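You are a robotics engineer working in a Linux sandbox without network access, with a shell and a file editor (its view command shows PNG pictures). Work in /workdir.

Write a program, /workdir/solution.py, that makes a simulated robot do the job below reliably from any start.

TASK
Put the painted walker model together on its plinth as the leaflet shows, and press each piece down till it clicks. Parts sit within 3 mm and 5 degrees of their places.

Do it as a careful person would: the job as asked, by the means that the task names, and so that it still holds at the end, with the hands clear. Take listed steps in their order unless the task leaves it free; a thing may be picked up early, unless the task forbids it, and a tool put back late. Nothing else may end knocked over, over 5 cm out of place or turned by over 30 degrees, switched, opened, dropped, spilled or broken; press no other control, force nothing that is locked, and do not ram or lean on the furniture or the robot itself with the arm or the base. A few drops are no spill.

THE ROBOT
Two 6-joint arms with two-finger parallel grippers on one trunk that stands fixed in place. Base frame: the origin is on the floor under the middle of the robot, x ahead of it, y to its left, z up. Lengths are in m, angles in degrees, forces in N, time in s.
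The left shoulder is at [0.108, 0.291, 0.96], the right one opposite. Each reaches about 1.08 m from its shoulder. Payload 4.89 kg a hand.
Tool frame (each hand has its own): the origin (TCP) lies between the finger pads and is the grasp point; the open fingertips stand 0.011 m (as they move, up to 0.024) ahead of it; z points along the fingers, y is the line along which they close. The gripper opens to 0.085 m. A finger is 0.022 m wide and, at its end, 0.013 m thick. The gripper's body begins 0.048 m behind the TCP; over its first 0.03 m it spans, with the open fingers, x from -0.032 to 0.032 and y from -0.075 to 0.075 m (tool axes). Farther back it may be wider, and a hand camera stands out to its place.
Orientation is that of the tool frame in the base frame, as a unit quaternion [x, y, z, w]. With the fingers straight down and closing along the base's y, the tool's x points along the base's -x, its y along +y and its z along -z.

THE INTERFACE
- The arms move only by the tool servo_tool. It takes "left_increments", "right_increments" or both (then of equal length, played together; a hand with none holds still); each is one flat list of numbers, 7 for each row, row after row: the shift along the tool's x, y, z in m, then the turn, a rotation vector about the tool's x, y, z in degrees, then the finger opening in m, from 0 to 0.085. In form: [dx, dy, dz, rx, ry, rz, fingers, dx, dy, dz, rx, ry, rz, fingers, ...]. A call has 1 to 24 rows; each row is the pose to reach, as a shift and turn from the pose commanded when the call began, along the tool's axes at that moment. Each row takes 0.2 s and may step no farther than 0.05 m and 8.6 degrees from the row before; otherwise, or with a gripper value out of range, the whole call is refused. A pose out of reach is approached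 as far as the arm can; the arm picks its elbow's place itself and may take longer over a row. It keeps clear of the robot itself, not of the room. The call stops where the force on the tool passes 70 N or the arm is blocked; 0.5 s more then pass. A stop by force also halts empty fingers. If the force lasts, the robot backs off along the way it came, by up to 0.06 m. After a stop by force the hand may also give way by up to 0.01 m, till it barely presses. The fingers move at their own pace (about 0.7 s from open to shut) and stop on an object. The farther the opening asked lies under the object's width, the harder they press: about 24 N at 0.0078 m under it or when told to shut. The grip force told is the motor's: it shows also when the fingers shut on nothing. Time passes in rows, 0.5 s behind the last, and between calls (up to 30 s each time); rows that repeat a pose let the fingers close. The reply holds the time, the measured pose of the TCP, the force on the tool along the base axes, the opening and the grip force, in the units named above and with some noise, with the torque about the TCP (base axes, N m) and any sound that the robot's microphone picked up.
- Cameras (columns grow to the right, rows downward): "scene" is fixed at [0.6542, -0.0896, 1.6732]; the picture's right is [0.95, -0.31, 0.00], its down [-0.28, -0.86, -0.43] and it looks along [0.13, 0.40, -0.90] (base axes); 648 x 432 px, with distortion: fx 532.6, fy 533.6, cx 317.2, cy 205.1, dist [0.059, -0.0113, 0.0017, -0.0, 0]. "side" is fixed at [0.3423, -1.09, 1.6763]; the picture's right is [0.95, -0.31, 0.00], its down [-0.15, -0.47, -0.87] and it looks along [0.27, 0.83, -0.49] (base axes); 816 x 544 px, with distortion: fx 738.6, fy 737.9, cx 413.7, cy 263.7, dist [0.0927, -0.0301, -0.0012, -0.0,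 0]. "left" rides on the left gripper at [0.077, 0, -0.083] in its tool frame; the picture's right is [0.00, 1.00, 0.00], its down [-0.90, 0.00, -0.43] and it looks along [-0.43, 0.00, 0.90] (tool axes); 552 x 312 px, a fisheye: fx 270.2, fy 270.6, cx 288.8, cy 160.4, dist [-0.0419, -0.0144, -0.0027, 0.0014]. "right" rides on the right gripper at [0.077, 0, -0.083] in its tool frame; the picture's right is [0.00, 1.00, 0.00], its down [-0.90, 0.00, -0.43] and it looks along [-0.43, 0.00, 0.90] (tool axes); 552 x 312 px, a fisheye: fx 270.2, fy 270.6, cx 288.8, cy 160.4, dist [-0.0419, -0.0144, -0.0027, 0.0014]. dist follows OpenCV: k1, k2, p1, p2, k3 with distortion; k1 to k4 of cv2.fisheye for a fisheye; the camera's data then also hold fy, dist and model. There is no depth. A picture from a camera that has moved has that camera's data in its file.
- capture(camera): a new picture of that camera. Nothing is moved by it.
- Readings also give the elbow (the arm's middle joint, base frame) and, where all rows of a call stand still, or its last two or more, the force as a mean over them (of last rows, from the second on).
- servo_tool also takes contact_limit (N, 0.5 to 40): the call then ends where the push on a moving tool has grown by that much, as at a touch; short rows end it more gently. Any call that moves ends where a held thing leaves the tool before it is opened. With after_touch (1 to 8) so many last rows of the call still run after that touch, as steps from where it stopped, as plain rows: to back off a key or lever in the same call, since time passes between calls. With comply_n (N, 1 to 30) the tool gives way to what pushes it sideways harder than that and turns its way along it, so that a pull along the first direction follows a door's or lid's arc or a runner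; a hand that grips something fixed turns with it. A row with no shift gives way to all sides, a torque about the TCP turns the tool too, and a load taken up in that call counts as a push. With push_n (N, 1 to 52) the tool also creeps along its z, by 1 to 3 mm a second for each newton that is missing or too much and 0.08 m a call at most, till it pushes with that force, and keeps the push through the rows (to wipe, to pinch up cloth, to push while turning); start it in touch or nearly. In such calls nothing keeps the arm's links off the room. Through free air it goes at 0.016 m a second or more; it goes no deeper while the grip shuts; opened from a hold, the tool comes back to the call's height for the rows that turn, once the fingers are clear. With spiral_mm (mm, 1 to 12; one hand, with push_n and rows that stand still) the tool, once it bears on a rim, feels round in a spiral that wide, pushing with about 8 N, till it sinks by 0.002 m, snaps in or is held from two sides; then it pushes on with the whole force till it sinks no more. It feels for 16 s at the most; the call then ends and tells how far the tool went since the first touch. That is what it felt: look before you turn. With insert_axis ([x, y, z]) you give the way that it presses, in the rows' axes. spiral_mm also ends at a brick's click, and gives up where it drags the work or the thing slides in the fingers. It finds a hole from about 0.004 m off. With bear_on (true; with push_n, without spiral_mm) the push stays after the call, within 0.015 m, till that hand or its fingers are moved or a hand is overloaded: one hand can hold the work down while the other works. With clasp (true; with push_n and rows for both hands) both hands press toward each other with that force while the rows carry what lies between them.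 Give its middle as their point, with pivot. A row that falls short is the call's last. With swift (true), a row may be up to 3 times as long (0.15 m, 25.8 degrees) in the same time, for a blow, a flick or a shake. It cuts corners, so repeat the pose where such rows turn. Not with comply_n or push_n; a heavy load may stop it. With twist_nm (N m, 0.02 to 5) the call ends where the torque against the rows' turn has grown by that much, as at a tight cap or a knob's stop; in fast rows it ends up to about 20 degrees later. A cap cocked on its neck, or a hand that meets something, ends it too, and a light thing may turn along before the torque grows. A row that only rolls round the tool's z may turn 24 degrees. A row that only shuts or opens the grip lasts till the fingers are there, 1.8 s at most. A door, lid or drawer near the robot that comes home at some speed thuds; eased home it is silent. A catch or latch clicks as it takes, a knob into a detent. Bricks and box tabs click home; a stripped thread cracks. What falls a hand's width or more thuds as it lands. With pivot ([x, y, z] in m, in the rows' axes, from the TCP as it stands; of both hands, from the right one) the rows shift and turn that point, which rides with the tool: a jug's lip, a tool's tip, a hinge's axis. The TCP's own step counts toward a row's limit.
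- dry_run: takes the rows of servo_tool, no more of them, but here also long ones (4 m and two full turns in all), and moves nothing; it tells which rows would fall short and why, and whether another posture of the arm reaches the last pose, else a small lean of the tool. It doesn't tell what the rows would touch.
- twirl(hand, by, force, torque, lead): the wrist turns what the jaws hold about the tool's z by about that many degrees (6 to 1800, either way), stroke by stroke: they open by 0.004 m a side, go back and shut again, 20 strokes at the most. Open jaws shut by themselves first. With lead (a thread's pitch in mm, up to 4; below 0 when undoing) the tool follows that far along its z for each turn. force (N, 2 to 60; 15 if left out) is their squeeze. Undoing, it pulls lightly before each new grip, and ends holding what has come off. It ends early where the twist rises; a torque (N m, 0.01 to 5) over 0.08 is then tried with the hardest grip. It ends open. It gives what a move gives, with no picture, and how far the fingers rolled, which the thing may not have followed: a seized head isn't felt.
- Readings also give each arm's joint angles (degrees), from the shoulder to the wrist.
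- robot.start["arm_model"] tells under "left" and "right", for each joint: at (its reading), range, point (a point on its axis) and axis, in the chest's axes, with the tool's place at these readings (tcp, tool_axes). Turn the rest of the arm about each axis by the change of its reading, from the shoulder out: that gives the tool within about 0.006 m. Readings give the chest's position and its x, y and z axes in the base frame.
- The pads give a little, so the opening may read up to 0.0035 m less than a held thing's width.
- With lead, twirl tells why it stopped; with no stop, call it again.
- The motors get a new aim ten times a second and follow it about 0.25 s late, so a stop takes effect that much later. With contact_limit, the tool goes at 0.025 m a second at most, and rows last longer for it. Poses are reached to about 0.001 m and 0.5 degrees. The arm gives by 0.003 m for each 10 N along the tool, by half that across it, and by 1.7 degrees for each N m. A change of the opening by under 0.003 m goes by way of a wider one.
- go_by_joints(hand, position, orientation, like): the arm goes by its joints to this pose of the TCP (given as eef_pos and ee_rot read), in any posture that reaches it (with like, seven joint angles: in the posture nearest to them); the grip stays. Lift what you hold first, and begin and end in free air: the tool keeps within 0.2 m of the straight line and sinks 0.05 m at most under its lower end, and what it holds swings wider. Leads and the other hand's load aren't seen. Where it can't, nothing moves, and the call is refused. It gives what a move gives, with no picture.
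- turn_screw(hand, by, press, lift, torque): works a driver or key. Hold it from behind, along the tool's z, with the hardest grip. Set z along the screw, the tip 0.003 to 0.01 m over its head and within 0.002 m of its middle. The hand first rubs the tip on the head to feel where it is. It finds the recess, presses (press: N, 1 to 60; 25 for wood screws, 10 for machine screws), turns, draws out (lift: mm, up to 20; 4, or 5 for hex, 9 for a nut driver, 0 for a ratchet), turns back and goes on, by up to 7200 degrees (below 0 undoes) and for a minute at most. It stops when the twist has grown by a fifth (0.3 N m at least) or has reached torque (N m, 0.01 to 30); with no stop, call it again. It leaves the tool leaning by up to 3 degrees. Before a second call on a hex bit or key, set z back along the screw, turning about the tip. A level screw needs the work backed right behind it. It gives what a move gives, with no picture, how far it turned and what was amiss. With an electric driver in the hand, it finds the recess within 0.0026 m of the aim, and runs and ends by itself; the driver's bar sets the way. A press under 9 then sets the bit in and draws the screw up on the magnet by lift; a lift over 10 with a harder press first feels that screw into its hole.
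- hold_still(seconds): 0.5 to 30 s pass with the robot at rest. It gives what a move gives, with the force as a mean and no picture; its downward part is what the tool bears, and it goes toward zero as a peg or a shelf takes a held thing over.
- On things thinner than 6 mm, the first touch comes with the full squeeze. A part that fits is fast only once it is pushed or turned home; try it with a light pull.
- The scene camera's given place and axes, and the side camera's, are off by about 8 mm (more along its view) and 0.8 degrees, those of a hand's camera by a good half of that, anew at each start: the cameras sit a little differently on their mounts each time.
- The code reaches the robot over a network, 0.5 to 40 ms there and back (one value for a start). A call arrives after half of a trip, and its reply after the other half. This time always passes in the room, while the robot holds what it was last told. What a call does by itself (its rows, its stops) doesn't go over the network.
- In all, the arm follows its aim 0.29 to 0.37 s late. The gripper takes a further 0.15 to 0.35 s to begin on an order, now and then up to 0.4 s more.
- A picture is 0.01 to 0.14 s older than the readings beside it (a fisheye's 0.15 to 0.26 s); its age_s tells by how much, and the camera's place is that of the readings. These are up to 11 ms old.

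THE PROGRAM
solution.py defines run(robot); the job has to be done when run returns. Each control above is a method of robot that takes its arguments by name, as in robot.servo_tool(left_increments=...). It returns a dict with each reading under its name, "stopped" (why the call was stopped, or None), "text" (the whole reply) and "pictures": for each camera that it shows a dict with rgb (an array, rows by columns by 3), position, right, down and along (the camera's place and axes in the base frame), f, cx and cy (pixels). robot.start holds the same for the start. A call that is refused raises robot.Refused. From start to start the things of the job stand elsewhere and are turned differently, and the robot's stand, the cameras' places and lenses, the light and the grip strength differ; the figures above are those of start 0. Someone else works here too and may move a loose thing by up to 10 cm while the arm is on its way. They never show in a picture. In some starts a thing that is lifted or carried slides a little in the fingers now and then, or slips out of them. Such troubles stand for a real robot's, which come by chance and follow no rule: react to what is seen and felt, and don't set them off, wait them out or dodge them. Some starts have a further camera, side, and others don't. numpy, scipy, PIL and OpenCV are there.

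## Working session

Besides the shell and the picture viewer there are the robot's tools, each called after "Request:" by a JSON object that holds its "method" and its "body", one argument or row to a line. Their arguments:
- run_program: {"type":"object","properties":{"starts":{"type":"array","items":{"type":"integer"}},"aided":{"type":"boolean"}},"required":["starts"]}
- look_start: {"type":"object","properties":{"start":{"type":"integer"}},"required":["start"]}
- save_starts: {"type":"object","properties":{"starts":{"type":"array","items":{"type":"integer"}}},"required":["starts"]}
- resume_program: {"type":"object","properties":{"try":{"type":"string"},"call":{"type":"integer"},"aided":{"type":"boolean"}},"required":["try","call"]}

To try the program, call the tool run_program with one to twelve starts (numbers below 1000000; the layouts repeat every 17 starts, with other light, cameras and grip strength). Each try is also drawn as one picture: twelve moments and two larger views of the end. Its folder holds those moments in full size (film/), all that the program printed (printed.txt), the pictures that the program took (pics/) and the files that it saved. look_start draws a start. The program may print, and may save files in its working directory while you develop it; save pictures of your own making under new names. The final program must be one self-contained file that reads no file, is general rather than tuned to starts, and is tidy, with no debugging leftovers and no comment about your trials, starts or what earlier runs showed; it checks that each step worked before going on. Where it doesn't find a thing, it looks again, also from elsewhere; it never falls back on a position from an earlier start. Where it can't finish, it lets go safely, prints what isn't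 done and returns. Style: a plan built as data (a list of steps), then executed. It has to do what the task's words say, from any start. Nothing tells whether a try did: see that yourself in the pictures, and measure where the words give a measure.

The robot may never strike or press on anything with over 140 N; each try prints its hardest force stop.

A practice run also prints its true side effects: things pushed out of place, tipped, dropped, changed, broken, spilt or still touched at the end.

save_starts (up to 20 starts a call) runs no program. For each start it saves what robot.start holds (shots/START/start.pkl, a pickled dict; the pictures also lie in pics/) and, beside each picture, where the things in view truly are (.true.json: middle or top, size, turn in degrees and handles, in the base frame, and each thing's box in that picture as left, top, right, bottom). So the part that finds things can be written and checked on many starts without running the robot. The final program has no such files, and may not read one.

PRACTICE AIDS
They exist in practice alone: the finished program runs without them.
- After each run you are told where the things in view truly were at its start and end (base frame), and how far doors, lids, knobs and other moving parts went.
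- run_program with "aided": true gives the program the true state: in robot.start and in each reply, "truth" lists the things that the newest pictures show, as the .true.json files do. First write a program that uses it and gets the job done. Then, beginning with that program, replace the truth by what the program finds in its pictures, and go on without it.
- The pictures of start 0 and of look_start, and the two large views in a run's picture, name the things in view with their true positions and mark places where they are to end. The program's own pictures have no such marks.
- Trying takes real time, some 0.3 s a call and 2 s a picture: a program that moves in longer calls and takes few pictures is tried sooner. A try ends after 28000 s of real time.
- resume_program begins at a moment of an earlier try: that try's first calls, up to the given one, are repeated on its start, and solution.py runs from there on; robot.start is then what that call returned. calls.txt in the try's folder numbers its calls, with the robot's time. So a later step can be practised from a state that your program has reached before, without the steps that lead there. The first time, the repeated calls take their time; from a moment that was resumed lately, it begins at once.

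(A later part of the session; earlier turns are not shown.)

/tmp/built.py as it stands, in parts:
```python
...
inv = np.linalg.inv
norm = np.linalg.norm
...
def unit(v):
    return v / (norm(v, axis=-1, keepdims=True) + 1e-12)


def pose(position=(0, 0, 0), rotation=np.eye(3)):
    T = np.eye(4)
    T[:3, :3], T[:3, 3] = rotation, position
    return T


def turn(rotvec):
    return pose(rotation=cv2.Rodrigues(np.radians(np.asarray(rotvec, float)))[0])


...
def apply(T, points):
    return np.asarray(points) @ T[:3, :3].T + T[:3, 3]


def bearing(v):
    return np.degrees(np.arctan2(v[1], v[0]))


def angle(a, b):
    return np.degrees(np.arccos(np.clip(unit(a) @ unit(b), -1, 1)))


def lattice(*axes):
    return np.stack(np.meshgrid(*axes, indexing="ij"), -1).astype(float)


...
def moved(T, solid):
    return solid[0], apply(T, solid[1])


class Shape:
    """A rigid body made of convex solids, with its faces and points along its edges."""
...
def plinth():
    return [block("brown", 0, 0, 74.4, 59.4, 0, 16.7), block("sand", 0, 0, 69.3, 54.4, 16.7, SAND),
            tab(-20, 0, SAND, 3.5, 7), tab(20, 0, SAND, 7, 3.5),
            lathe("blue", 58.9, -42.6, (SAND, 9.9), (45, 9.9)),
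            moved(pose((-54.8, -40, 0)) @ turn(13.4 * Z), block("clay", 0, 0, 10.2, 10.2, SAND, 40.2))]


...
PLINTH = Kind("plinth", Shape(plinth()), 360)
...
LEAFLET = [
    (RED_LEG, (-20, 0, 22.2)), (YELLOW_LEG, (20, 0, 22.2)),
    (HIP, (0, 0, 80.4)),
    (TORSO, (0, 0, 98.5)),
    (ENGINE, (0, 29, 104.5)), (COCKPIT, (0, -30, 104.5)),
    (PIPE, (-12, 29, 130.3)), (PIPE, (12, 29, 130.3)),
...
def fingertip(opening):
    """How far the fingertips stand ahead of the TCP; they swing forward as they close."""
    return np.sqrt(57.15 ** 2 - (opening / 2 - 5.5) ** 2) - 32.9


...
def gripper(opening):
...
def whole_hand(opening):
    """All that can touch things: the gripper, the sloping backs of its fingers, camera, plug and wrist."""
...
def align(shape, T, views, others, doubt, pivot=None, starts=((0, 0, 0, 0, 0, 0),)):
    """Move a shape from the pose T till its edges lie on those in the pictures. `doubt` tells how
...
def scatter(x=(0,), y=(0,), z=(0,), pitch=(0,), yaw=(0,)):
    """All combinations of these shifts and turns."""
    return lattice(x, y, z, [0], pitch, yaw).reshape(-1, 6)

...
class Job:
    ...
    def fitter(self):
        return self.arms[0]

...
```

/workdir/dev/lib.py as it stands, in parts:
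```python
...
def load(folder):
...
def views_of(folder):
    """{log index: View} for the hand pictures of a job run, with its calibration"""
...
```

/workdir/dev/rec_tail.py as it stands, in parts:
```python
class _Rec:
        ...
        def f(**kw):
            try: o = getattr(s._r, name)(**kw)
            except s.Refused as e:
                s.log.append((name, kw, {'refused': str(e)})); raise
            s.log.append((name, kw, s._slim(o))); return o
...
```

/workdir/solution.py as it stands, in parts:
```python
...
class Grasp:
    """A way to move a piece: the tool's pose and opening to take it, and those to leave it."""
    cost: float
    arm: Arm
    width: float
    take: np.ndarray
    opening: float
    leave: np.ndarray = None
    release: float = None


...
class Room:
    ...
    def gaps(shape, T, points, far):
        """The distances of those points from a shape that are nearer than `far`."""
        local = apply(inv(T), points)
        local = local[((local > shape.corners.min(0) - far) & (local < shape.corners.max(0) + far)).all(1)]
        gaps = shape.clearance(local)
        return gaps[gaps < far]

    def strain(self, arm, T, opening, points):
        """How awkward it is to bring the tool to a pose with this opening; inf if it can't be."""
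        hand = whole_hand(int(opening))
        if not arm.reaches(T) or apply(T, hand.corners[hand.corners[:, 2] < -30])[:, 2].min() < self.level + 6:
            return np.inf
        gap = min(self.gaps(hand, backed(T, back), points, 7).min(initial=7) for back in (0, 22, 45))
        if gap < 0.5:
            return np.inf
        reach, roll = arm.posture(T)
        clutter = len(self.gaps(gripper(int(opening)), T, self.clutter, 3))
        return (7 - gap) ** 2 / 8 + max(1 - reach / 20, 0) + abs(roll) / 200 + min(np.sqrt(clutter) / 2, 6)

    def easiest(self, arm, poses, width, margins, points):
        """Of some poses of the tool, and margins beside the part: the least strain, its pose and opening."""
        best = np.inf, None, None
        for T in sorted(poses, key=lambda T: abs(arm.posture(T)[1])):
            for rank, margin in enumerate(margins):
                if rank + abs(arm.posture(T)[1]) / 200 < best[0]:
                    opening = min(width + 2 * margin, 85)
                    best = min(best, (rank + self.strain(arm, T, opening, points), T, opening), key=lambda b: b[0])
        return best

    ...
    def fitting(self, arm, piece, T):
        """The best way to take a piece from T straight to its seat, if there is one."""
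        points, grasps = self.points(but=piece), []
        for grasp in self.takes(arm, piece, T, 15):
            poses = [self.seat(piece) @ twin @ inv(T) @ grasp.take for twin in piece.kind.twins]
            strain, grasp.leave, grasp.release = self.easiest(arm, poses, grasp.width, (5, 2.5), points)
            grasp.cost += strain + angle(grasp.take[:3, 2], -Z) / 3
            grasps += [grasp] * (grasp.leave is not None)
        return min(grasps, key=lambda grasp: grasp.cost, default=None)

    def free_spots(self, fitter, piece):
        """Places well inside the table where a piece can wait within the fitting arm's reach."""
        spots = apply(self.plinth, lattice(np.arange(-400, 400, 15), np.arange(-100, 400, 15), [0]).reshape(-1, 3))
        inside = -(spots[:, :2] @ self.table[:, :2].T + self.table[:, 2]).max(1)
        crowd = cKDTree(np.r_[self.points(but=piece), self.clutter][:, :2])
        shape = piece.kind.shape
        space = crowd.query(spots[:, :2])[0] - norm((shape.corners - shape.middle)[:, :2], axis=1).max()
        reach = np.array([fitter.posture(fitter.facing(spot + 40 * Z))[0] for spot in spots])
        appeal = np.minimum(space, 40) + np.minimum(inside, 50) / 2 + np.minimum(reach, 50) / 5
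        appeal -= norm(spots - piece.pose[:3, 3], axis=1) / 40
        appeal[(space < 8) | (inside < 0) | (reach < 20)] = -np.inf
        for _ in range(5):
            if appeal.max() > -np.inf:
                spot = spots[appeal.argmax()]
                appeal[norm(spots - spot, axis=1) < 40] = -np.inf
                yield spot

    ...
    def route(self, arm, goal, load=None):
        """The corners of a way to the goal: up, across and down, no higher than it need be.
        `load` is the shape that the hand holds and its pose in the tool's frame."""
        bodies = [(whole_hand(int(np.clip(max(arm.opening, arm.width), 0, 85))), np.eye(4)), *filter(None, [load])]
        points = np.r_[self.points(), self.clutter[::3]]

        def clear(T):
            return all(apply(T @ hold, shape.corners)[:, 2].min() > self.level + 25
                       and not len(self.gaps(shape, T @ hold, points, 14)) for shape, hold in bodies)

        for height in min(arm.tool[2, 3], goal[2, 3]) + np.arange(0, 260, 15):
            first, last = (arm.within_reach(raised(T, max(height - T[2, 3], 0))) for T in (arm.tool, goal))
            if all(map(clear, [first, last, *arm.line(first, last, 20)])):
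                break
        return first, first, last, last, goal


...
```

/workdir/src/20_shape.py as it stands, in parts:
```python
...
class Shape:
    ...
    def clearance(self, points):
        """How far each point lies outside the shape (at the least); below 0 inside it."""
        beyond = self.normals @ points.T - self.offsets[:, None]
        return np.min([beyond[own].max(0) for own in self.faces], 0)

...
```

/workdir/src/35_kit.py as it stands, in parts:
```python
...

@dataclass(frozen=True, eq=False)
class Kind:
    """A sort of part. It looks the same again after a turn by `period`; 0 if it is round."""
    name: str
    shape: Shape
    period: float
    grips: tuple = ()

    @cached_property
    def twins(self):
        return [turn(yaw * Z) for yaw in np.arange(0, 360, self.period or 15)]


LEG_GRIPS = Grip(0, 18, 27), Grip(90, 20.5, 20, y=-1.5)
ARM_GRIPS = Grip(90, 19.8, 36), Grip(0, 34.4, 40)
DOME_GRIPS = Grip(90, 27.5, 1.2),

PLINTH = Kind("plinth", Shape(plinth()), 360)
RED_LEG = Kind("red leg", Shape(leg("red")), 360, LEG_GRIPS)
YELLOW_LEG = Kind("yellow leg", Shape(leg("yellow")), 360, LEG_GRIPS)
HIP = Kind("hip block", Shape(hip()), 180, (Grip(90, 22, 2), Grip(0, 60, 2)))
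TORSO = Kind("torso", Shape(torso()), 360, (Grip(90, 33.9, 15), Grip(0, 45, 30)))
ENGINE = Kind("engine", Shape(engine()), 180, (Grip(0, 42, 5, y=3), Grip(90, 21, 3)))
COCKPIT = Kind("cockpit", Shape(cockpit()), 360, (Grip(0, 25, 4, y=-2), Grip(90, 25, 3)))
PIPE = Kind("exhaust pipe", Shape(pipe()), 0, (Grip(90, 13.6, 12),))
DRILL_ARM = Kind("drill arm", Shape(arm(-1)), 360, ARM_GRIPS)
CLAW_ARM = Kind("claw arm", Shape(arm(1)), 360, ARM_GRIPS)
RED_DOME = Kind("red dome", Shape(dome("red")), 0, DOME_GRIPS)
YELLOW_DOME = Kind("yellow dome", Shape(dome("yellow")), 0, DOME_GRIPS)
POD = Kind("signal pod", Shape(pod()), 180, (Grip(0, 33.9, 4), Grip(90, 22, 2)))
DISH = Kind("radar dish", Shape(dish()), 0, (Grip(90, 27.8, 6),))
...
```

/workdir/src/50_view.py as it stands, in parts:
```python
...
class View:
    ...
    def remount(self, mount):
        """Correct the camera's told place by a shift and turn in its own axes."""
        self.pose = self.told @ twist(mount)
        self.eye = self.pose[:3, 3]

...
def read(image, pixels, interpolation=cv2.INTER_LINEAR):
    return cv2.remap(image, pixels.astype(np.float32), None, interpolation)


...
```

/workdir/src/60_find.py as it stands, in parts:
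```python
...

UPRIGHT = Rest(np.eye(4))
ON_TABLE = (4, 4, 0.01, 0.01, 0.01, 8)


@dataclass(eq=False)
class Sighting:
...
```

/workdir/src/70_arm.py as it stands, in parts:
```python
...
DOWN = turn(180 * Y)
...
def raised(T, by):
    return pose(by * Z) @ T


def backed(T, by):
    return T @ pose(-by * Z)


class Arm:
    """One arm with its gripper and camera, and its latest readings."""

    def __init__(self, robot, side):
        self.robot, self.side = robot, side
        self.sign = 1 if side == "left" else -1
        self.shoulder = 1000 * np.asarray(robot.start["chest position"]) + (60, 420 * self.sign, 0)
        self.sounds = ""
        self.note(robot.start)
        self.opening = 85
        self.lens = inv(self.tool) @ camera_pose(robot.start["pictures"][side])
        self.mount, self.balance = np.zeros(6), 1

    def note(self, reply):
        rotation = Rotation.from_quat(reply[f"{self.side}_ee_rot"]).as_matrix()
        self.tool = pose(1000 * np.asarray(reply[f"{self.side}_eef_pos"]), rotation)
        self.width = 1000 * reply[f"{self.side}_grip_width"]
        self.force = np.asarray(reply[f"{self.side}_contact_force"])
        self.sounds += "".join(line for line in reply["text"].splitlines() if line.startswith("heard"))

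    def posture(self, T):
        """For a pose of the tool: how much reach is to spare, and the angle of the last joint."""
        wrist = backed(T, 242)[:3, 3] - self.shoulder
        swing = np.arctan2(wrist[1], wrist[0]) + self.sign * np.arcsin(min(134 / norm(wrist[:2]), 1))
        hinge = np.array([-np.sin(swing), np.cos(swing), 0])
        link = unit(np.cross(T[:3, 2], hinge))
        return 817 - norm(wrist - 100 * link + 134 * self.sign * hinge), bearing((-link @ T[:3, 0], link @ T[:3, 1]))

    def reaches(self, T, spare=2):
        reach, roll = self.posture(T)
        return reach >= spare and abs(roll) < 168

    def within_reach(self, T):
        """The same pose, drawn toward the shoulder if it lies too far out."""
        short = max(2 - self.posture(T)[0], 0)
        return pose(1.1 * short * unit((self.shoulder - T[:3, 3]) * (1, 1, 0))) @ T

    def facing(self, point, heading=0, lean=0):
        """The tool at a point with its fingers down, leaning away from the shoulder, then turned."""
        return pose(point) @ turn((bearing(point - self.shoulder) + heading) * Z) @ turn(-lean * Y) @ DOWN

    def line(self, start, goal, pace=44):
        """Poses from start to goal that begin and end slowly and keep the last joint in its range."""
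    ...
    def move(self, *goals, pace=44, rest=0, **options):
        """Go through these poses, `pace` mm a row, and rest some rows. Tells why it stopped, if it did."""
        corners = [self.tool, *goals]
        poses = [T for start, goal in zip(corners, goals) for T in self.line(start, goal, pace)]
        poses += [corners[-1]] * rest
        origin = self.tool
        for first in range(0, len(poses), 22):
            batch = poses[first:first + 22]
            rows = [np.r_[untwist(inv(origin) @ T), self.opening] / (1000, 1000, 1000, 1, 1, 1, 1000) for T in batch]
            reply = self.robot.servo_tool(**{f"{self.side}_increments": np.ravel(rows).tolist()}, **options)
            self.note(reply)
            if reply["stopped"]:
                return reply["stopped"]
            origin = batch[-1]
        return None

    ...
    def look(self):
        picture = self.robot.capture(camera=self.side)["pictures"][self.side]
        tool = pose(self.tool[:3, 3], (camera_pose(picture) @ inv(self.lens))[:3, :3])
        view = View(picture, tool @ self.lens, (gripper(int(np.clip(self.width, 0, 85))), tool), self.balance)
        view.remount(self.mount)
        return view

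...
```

```bash
cd /workdir && cat > dev/t_hand.py <<'E'
from lib import *
import built
KINDS={k.name:k for k,_ in LEAFLET}
for run in sys.argv[1:]:
    log,E,get=views_of('/workdir/runs/'+run);n=0;print(run);R=[]
    for w,i,d in E:
        if w=='pregrasp': name=d['name']
        if w=='hover':
            v=get(i);shape=KINDS[name].shape;T0=v.tool@d['before']
            t0=time.time()
            T=align(shape,T0,[v],[],(1.5,.5,4,1,3,2),v.tool,scatter((-2.5,0,2.5),z=(0,2.5,5,7.5),pitch=(-6,0,6)));t1=time.time()-t0
            F=sorted(built.FITS,key=lambda f:-f[0]);alt=next((f for f in F if norm(f[1][:3]-F[0][1][:3])>1.2),F[-1])
            T1=align(shape,T0,[v],[],(1,.5,.3,1,1.5,2),v.tool);f1=built.FITS[-1]
            print('%-13s'%name,'%.0f'%F[0][0],F[0][1].round(1),'| %.0f'%alt[0],alt[1][[0,2,4]].round(1),'| %.0f'%f1[0],f1[1][[0,2,4]].round(1))
E
OMP_NUM_THREADS=1 timeout 500 python3 dev/t_hand.py 011_start11 011_start13 011_start2 011_start0
```

```text
011_start11
red leg       85 [ 1.   0.  -1.3  0.  -0.5  0.6] | 68 [-0.4 -2.5  2.2] | 80 [ 0.1 -0.2  0.2]
yellow leg    66 [-0.4  0.   0.2  0.   0.4  0. ] | 58 [ 1.   0.5 -2. ] | 65 [-0.2  0.   0.2]
hip block     73 [ 0.1 -0.  -0.1 -0.   0.1 -0.1] | 50 [-2.8 -0.7  4.2] | 73 [-0.  -0.   0.1]
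torso         131 [-0.1  0.   0.2 -0.  -0.2  0.1] | 103 [-2.4  0.1  4.4] | 130 [-0.   0.1 -0.1]
engine        78 [ 0.2 -0.1  0.1 -0.1 -0.5 -0. ] | 60 [-1.4  2.  -3.7] | 78 [ 0.2  0.  -0.4]
cockpit       63 [ 1.4  0.  -1.3 -0.1 -3.  -1. ] | 47 [-0.2 -1.   0.5] | 53 [ 0.4 -0.1 -2.4]
exhaust pipe  38 [-0.2  0.1  0.3 -0.1  0.1 -0. ] | 25 [ 1.2 -1.2  3.2] | 38 [ 0.  0. -0.]
exhaust pipe  32 [ 0.2  0.1 -0.3 -0.   0.4 -0.1] | 16 [ 0.1  1.8 -1.4] | 32 [-0.  -0.   0.5]
drill arm     58 [ 0.2  0.1  0.   0.1 -0.2  0.4] | 37 [ 0.5  1.6 -1.2] | 58 [ 0.2  0.  -0.2]
claw arm      120 [ 0.5  0.1 -0.5  0.1 -0.3  0. ] | 64 [-0.6  1.1  2.8] | 118 [ 0.1 -0.1 -0.2]
red dome      23 [-0.2 -0.  -0.   0.   0.3  0. ] | 11 [-2.5  3.  -2.5] | 23 [-0.1 -0.   0. ]
yellow dome   25 [-0.4 -0.   0.1 -0.1  0.5 -0. ] | 14 [ 0.1 -3.2 -0.8] | 25 [-0.1  0.   0.1]
signal pod    61 [-0.4 -0.1  0.4 -0.1  0.2 -0.2] | 47 [ 1.2  0.5 -4. ] | 60 [-0.1  0.1  0.1]
radar dish    29 [ 0.3 -0.1 -0.1 -0.1 -0.6 -0.1] | 17 [-0.4  4.3  1.4] | 29 [ 0.2  0.  -0.5]
011_start13
red leg       90 [ 0.6  0.  -1.1 -0.  -1.1  0. ] | 89 [-0.8  0.3  1.4] | 88 [-0.3 -0.   0.5]
red leg       87 [ 0.8 -0.  -1.   0.1 -0.4 -0.2] | 69 [ 1.9  0.3 -2.8] | 86 [ 0.  -0.1  0.2]
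yellow leg    69 [ 0.1  0.1 -0.  -0.2 -0.1  0.4] | 56 [ 0.8  1.3 -2.3] | 68 [ 0.   0.  -0.1]
hip block     70 [-0.2 -0.   0.3  0.1  0.1 -0. ] | 41 [-1.4 -0.1  1.9] | 69 [-0.   0.   0.2]
torso         141 [-0.4  0.2  0.3  0.1  0.3  0.2] | 123 [-1.7  0.5  2.4] | 139 [-0.3  0.1  0.3]
engine        90 [ 0.2 -0.  -0.2 -0.2 -1.2  0.1] | 79 [-1.1  1.4 -3.6] | 90 [ 0.1 -0.  -1. ]
cockpit       31 [ 0.8  0.  -2.4 -0.1  0.6 -0.5] | 30 [-0.7  0.1  2.3] | 29 [-0.3 -0.  -0. ]
cockpit       44 [-0.1 -0.1 -0.3  0.1 -0.8  0.4] | 30 [ 1.7 -0.   1.4] | 44 [-0.3 -0.  -0.6]
exhaust pipe  34 [-0.1 -0.1  0.2  0.   0.1  0. ] | 27 [ 0.8 -0.8  2.7] | 34 [0.1 0.  0. ]
exhaust pipe  24 [ 0.   0.1 -0.1  0.1  0.4  0.1] | 17 [ 0.4 -2.8  2.3] | 24 [-0.  -0.   0.4]
drill arm     64 [-0.6 -0.   0.6 -0.1  0.2  0. ] | 46 [ 0.7  1.9 -1.6] | 60 [-0.2  0.1  0.2]
claw arm      107 [ 0.   0.1 -0.1  0.   0.1  0. ] | 82 [-1.1 -2.   2.1] | 107 [-0.1 -0.   0.1]
red dome      26 [-0.9  0.   0.8 -0.1  0.3 -0.2] | 13 [-0.6 -2.4 -0.3] | 25 [-0.2  0.   0.2]
yellow dome   25 [ 0.5  0.  -0.5 -0.1  0.4 -0.1] | 13 [ 0.  -3.  -0.7] | 24 [ 0.3 -0.   0.1]
signal pod    68 [-0.6 -0.1  0.3  0.   0.9  0.2] | 54 [ 0.6  0.7 -2.8] | 68 [-0.4  0.   0.7]
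radar dish    33 [ 0.3 -0.1  0.3  0.  -1.4  0.1] | 20 [-0.5  1.4  1.5] | 31 [ 0.2  0.  -0.5]
011_start2
red leg       73 [ 1.1  0.  -1.2 -0.1 -0.7 -0.1] | 54 [-0.4 -3.1  0.2] | 69 [ 0.2 -0.1 -0. ]
011_start0
red leg       84 [ 1.   0.  -0.8 -0.  -0.9  0.5] | 75 [ 1.7  0.4 -2.6] | 83 [ 0.4 -0.1 -0.4]
yellow leg    66 [-0.5  0.   0.2  0.1  0.   0.5] | 43 [ 1.3  1.9 -3.9] | 65 [-0.3  0.  -0.1]
hip block     64 [-0.3 -0.   3.6 -0.1  0.6  0.1] | 42 [ 2.7  2.5 -1.5] | 31 [ 0.   0.1 -1.3]
```

```bash
cd /workdir && cp -r src /workdir/dev/src_011 && python3 - <<'E'
def sub(f, old, new):
    s=open(f).read(); assert s.count(old)==1,(f,old,s.count(old)); open(f,'w').write(s.replace(old,new))

# shape: centre of mass
sub('src/20_shape.py','''    @cached_property
    def cloud(self):''','''    @cached_property
    def centroid(self):
        spans = (np.arange(low + 0.5, high, 1.5) for low, high in zip(self.corners.min(0), self.corners.max(0)))
        points = lattice(*spans).reshape(-1, 3)
        return points[self.clearance(points) < 0].mean(0)

    @cached_property
    def cloud(self):''')

# kit: rests
sub('src/35_kit.py','''@dataclass(frozen=True, eq=False)
class Kind:''','''@dataclass(frozen=True, eq=False)
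class Rest:
    """One way in which a shape can lie on a table at z = 0."""
    pose: np.ndarray


UPRIGHT = Rest(np.eye(4))


@dataclass(frozen=True, eq=False)
class Kind:''')
sub('src/35_kit.py','''self.period or 15)]
''','''self.period or 15)]

    @cached_property
    def falls(self):
        """The ways in which the part can lie when it has fallen over: on those faces of its
        hull that bring its weight lower than any face near them does."""
        faces = ConvexHull(self.shape.corners).equations
        downs, heights = faces[:, :3], -faces @ np.r_[self.shape.centroid, 1]
        taken, rests = [-Z], []
        for i in np.argsort(heights):
            lowest = heights[i] < heights[downs @ downs[i] > 0.94].min() + 0.01
            steady = (faces @ np.r_[self.shape.centroid + heights[i] * downs[i], 1]).max() < 0.01
            if lowest and steady and all(angle(apply(twin, downs[i]), down) > 20 for twin in self.twins for down in taken):
                taken.append(downs[i])
                down = downs[i] if self.period else np.array([norm(downs[i, :2]), 0, downs[i, 2]])
                T = turn(angle(down, -Z) * unit(np.cross(down + 1e-9 * X, -Z)))
                lying = apply(T, self.shape.corners)
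                rests.append(Rest(pose(-np.r_[apply(T, self.shape.middle)[:2], lying[:, 2].min()]) @ T))
        return rests
''')
sub('src/60_find.py','''@dataclass(frozen=True, eq=False)
class Rest:
    """One way in which a shape can lie on a table at z = 0."""
    pose: np.ndarray


''','')
sub('src/60_find.py','''

UPRIGHT = Rest(np.eye(4))
ON_TABLE = (4, 4, 0.01, 0.01, 0.01, 8)
''','''
ON_TABLE = 4, 4, 0.01, 0.01, 0.01, 8
ASKEW = 4, 4, 2, 6, 6, 8
''')
E
cat > /tmp/q.py <<'E'
import sys; sys.path.insert(0,'/workdir/dev')
from lib import *
for k in dict.fromkeys(k for k,_ in LEAFLET):
    print(k.name,k.shape.centroid.round(1),[('%.0f'%angle(r.pose[:3,2],Z),'%.0f'%bearing(-r.pose[2,:3]),'h%.0f'%apply(r.pose,k.shape.centroid)[2]) for r in k.falls])
E
python3 /tmp/q.py
```

```text
red leg [ 0.1 -1.9 21.3] [('94', '-0', 'h11'), ('94', '-180', 'h11'), ('99', '90', 'h14'), ('106', '-90', 'h17'), ('180', '-0', 'h43')]
yellow leg [ 0.1 -1.9 21.3] [('94', '-0', 'h11'), ('94', '-180', 'h11'), ('99', '90', 'h14'), ('106', '-90', 'h17'), ('180', '-0', 'h43')]
hip block [0.1 0.1 7.7] [('90', '90', 'h12'), ('132', '82', 'h14'), ('180', '-0', 'h17'), ('154', '-0', 'h18'), ('90', '-0', 'h31')]
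torso [-0.2  0.7 17.6] [('125', '90', 'h24'), ('151', '90', 'h25'), ('151', '-90', 'h25'), ('126', '-90', 'h25'), ('180', '-0', 'h27'), ('154', '-180', 'h27'), ('154', '-0', 'h27'), ('90', '-180', 'h40'), ('90', '-0', 'h41')]
engine [-0.5 -0.2 12.7] [('90', '-90', 'h10'), ('180', '-0', 'h20'), ('90', '-180', 'h20'), ('132', '-180', 'h23')]
cockpit [ 0.  -0.2 11.7] [('89', '-90', 'h12'), ('90', '-0', 'h12'), ('90', '-180', 'h12'), ('90', '90', 'h12'), ('142', '90', 'h16'), ('135', '-0', 'h16'), ('135', '-180', 'h16')]
exhaust pipe [ 0.1  0.1 16.8] [('88', '-0', 'h7'), ('180', '-0', 'h21')]
drill arm [-5.8 -7.3 22.3] [('94', '-177', 'h12'), ('66', '-0', 'h15'), ('91', '90', 'h18'), ('137', '-92', 'h23')]
claw arm [ 5.6 -7.4 22.5] [('94', '-0', 'h13'), ('66', '180', 'h15'), ('91', '90', 'h18'), ('137', '-87', 'h23')]
red dome [-0.  -0.   6.3] [('180', '-0', 'h10'), ('160', '-0', 'h10'), ('116', '-0', 'h12')]
yellow dome [-0.  -0.   6.3] [('180', '-0', 'h10'), ('160', '-0', 'h10'), ('116', '-0', 'h12')]
signal pod [-0.2  0.4  7.4] [('67', '90', 'h12'), ('139', '90', 'h12'), ('90', '90', 'h12'), ('118', '90', 'h12'), ('152', '-180', 'h14'), ('180', '-0', 'h15'), ('90', '-180', 'h16')]
radar dish [ 0.  -0.  12.1] [('69', '-0', 'h10'), ('158', '-0', 'h12'), ('180', '-0', 'h13')]
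```

```bash
cd /workdir && cat > src/80_room.py <<'E'


# --------------------------------------------------------------------------------------
# Taking hold
# --------------------------------------------------------------------------------------

LEANS = (0, 12, -12, 24, -24, 35, -35, 45, -45, 55, -55)


@dataclass
class Grasp:
    """A way to move a piece: the tool's pose and opening to take it, and those to leave it."""
    cost: float
    arm: Arm
    width: float
    take: np.ndarray
    opening: float
    leave: np.ndarray = None
    release: float = None


def stands(T):
    return angle(T[:3, 2], Z) < 10


def lowest(shape, T):
    return apply(T, shape.corners)[:, 2].min()


def handholds(kind, T, leans=LEANS):
    """Ways to hold a part that stands at T: the tool's poses that come to the same, the width
    between the pads, and a cost."""
    for grip, flip, lean in itertools.product(kind.grips, (0, 180) if kind.period else (0,), leans):
        for bite in (5 + min(abs(lean) / 7, 6), 4)[:1 + (abs(lean) > 40)]:
            tilt = np.radians(abs(lean))
            pads = pose((grip.x, grip.y, grip.low + bite * np.cos(tilt) + 11 * np.sin(tilt)))
            hold = backed(pads @ turn((grip.bearing - 90 + flip) * Z) @ turn(lean * Y) @ DOWN, fingertip(grip.width) - bite)
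            yield [T @ twin @ hold for twin in kind.twins], grip.width, abs(lean) / 12 + 2 * kind.grips.index(grip) + 2 * (bite == 4)


def pinches(kind, T):
    """The same for a fallen part: across it, along the level line about which it has toppled."""
    cloud, centroid = apply(T, kind.shape.cloud), apply(T, kind.shape.centroid)
    floor = lowest(kind.shape, T) + 1.5
    ways = [T[:3, :3] @ turn(yaw * Z)[:3, 0] for yaw in range(0, 360, 90 if kind.period else 15)]
    flattest = min(abs(way[2]) for way in ways)
    for way, lean, along in itertools.product(ways, LEANS, (-12, -6, 0, 8, 16)):
        if abs(way[2]) > flattest + 0.1:
            continue
        x = unit(np.cross(way, -Z))
        tips = pose(centroid + along * T[:3, 2], np.c_[x, way, np.cross(x, way)]) @ turn(lean * Y) @ pose(8 * Z)
        tips = raised(tips, max(floor - apply(tips, lattice((-11, 11), (-30, 30), [0]))[..., 2].min(), 0))
        local = apply(inv(tips), cloud)
        beside = np.maximum(np.abs(local[:, 0]) - 11, local[:, 2])
        surely, maybe = local[beside < -2], local[beside < 2]
        if len(surely) < 12 or local[:, 2].min() < -55:
            continue
        low, high = surely[:, 1].min(), surely[:, 1].max()
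        left, right = surely[surely[:, 1] < low + 1.5], surely[surely[:, 1] > high - 1.5]
        askew = cKDTree(left[:, ::2]).query(right[:, ::2])[0].min()
        vague = np.ptp(maybe[:, 1]) - (high - low)
        if askew < 4 and vague < 3 and high - low < 78:
            tool = tips @ pose((0, (low + high) / 2, -fingertip(high - low)))
            yield [tool], high - low, abs(lean) / 24 + vague + norm(apply(inv(tips), centroid)[::2] + (0, 8)) / 5


def righting(shape, hold, width):
    """How to set a held part on the table at the origin, as upright as the hand allows: the
    tool's pose, and a cost for the tilt and the fall that are left."""
    centred = pose(-shape.middle * (1, 1, 0))
    tool, hand = centred @ inv(hold), whole_hand(int(width))
    clear = np.where(hand.corners[:, 2] < -30, 7, 1.1)
    options = []
    for most in (40, 48, 56, 64):
        tilt = max(angle(tool[:3, 2], -Z) - most, 0)
        back = turn(tilt * unit(np.cross(tool[:3, 2], -Z)))
        part = lowest(shape, back @ centred)
        fall = max(part - (apply(back @ tool, hand.corners)[:, 2] - clear).min(), 0)
        options.append((raised(back @ tool, fall - part), tilt / 2 + 1.5 * fall))
    return min(options, key=lambda option: option[1])


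# --------------------------------------------------------------------------------------
# What is known of the room, and how to move in it
# --------------------------------------------------------------------------------------

@dataclass(eq=False)
class Piece:
    """A part of the kit. Its pose is None unless it is known to lie loose; `near` is where
    to look for it first."""
    kind: Kind
    place: np.ndarray
    pose: np.ndarray = None
    rating: float = 0
    near: np.ndarray = None
    fitted: bool = False

    def lose(self, near):
        self.pose, self.near, self.fitted = None, near, False


@cache
def model_of(pieces):
    return Shape(PLINTH.shape.solids + [moved(piece.place, solid) for piece in pieces for solid in piece.kind.shape.solids])


class Room:
    def __init__(self):
        self.plinth = None
        self.pieces = [Piece(kind, pose(place)) for kind, place in LEAFLET]
        self.clutter = np.zeros((0, 3))
        self.table = None

    @property
    def level(self):
        return self.plinth[2, 3]

    @property
    def model(self):
        """The shape of the plinth with all that is fitted on it."""
        return model_of(tuple(piece for piece in self.pieces if piece.fitted))

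    def seat(self, piece):
        return self.plinth @ piece.place

    def loose(self, but=None):
        return [(piece.kind.shape, piece.pose) for piece in self.pieces if piece.pose is not None and piece is not but]

    def things(self, but=None):
        """The (shape, pose) of all that is in a known place."""
        fitted = [(piece.kind.shape, self.seat(piece)) for piece in self.pieces if piece.fitted and piece is not but]
        return [(PLINTH.shape, self.plinth), *fitted, *self.loose(but)]

    def points(self, but=None):
        return np.concatenate([apply(T, shape.cloud) for shape, T in self.things(but)])

    def set_clutter(self, points):
        self.clutter = points[cKDTree(self.points()[:, :2]).query(points[:, :2])[0] > 9]

    @staticmethod
    def gaps(shape, T, points, far):
        """The distances of those points from a shape that are nearer than `far`."""
        local = apply(inv(T), points)
        local = local[((local > shape.corners.min(0) - far) & (local < shape.corners.max(0) + far)).all(1)]
        gaps = shape.clearance(local)
        return gaps[gaps < far]

    def strain(self, arm, T, opening, points):
        """How awkward it is to bring the tool to a pose with this opening; inf if it can't be."""
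        hand = whole_hand(int(opening))
        if not arm.reaches(T) or apply(T, hand.corners[hand.corners[:, 2] < -30])[:, 2].min() < self.level + 6:
            return np.inf
        gap = min(self.gaps(hand, backed(T, back), points, 7).min(initial=7) for back in (0, 22, 45))
        if gap < 0.5:
            return np.inf
        reach, roll = arm.posture(T)
        clutter = len(self.gaps(gripper(int(opening)), T, self.clutter, 3))
        return (7 - gap) ** 2 / 8 + max(1 - reach / 20, 0) + abs(roll) / 200 + min(np.sqrt(clutter) / 2, 6)

    def easiest(self, arm, poses, width, margins, points):
        """Of some poses of the tool, and margins beside the part: the least strain, its pose and opening."""
        best = np.inf, None, None
        for T in sorted(poses, key=lambda T: abs(arm.posture(T)[1])):
            for rank, margin in enumerate(margins):
                if rank + abs(arm.posture(T)[1]) / 200 < best[0]:
                    opening = min(width + 2 * margin, 85)
                    best = min(best, (rank + self.strain(arm, T, opening, points), T, opening), key=lambda b: b[0])
        return best

    def takes(self, arm, piece, holds):
        """Those holds on a piece that the arm can come to."""
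        points = self.points(but=piece)
        for poses, width, cost in holds:
            near = points[norm(points - poses[0][:3, 3], axis=1) < 330]
            strain, take, opening = self.easiest(arm, poses, width, (9, 5, 2.5), near)
            if strain < np.inf:
                yield Grasp(cost + strain + 3 * (opening < width + 6), arm, width, take, opening)

    def fitting(self, arm, piece, T):
        """The best way to take a piece from T straight to its seat, if there is one."""
        points, grasps = self.points(but=piece), []
        for grasp in self.takes(arm, piece, handholds(piece.kind, T, LEANS[:3])) if stands(T) else ():
            poses = [self.seat(piece) @ twin @ inv(T) @ grasp.take for twin in piece.kind.twins]
            strain, grasp.leave, grasp.release = self.easiest(arm, poses, grasp.width, (5, 2.5), points)
            grasp.cost += strain + angle(grasp.take[:3, 2], -Z) / 3
            grasps += [grasp] * (grasp.leave is not None)
        return min(grasps, key=lambda grasp: grasp.cost, default=None)

    def free_spots(self, fitter, piece, near):
        """Places well inside the table where a piece can wait within the fitting arm's reach."""
        spots = apply(self.plinth, lattice(np.arange(-400, 400, 15), np.arange(-100, 400, 15), [0]).reshape(-1, 3))
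        inside = -(spots[:, :2] @ self.table[:, :2].T + self.table[:, 2]).max(1)
        crowd = cKDTree(np.r_[self.points(but=piece), self.clutter][:, :2])
        shape = piece.kind.shape
        space = crowd.query(spots[:, :2])[0] - norm((shape.corners - shape.middle)[:, :2], axis=1).max()
        reach = np.array([fitter.posture(fitter.facing(spot + 40 * Z))[0] for spot in spots])
        appeal = np.minimum(space, 40) + np.minimum(inside, 50) / 2 + np.minimum(reach, 50) / 5
        appeal -= norm(spots - near, axis=1) / 40
        appeal[(space < 8) | (inside < 0) | (reach < 20)] = -np.inf
        for _ in range(6):
            if appeal.max() > -np.inf:
                spot = spots[appeal.argmax()]
                appeal[norm(spots - spot, axis=1) < 40] = -np.inf
                yield spot

    def shifting(self, arms, piece):
        """The best way to stand a piece on a free spot from which the first arm can fit it."""
        kind, T, options = piece.kind, piece.pose, []
        holds = list(handholds(kind, T) if stands(T) else pinches(kind, T))
        for arm in arms:
            for grasp in self.takes(arm, piece, holds):
                tool, cost = righting(kind.shape, inv(grasp.take) @ T, grasp.width)
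                grasp.cost += cost + 6 * arms.index(arm)
                options.append((grasp, tool))
        options.sort(key=lambda option: option[0].cost)
        points = self.points(but=piece)
        for (grasp, tool), spot in itertools.product(options[:10], self.free_spots(arms[0], piece, T[:3, 3])):
            poses = [pose(spot) @ turn(yaw * Z) @ tool for yaw in range(0, 360, 30)]
            _, grasp.leave, grasp.release = self.easiest(grasp.arm, poses, grasp.width, (8, 4), points)
            if grasp.leave is not None:
                left = grasp.leave @ inv(grasp.take) @ T
                if not stands(left) or self.fitting(arms[0], piece, left):
                    return grasp
        return None

    def route(self, arm, goal, margin):
        """The corners of a way to the goal: up, across and down, no higher than it need be."""
        bodies = [(whole_hand(int(np.clip(max(arm.opening, arm.width), 0, 85))), np.eye(4))]
        bodies += [(arm.load.shape, arm.load.hold)] if arm.load else []
        points = np.r_[self.points(), self.clutter[::3]]

        def clear(T):
            return all(lowest(shape, T @ hold) > self.level + 11 + margin and not len(self.gaps(shape, T @ hold, points, margin))
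                       for shape, hold in bodies)

        for height in min(arm.tool[2, 3], goal[2, 3]) + np.arange(0, 260, 15):
            first, last = (arm.within_reach(raised(T, max(height - T[2, 3], 0))) for T in (arm.tool, goal))
            if all(map(clear, [first, last, *arm.line(first, last, 20)])):
                break
        return first, last
E
python3 - <<'E'
def sub(f, old, new):
    s=open(f).read(); assert s.count(old)==1,(f,old,s.count(old)); open(f,'w').write(s.replace(old,new))
f='/workdir/src/70_arm.py'
sub(f,'''class Arm:
''','''class Slipped(Exception):
    """The part has left the fingers."""


@dataclass
class Load:
    """What a hand holds: its shape, its pose in the tool's frame and its width between the pads."""
    shape: Shape
    hold: np.ndarray
    width: float


class Arm:
''')
sub(f,"        self.opening = 85\n","        self.opening, self.load = 85, None\n")
sub(f,"self.mount, self.balance = np.zeros(6), 1","self.mount, self.balance = None, 1")
sub(f,"        view.remount(self.mount)\n","        if self.mount is not None:\n            view.remount(self.mount)\n")
sub(f,'''            self.note(reply)
            if reply''','''            self.note(reply)
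            if self.load and (self.width < self.load.width - 6 or "left the tool" in (reply["stopped"] or "")):
                self.load = None
                raise Slipped
            if reply''')
E
```

```text
(no output)
```

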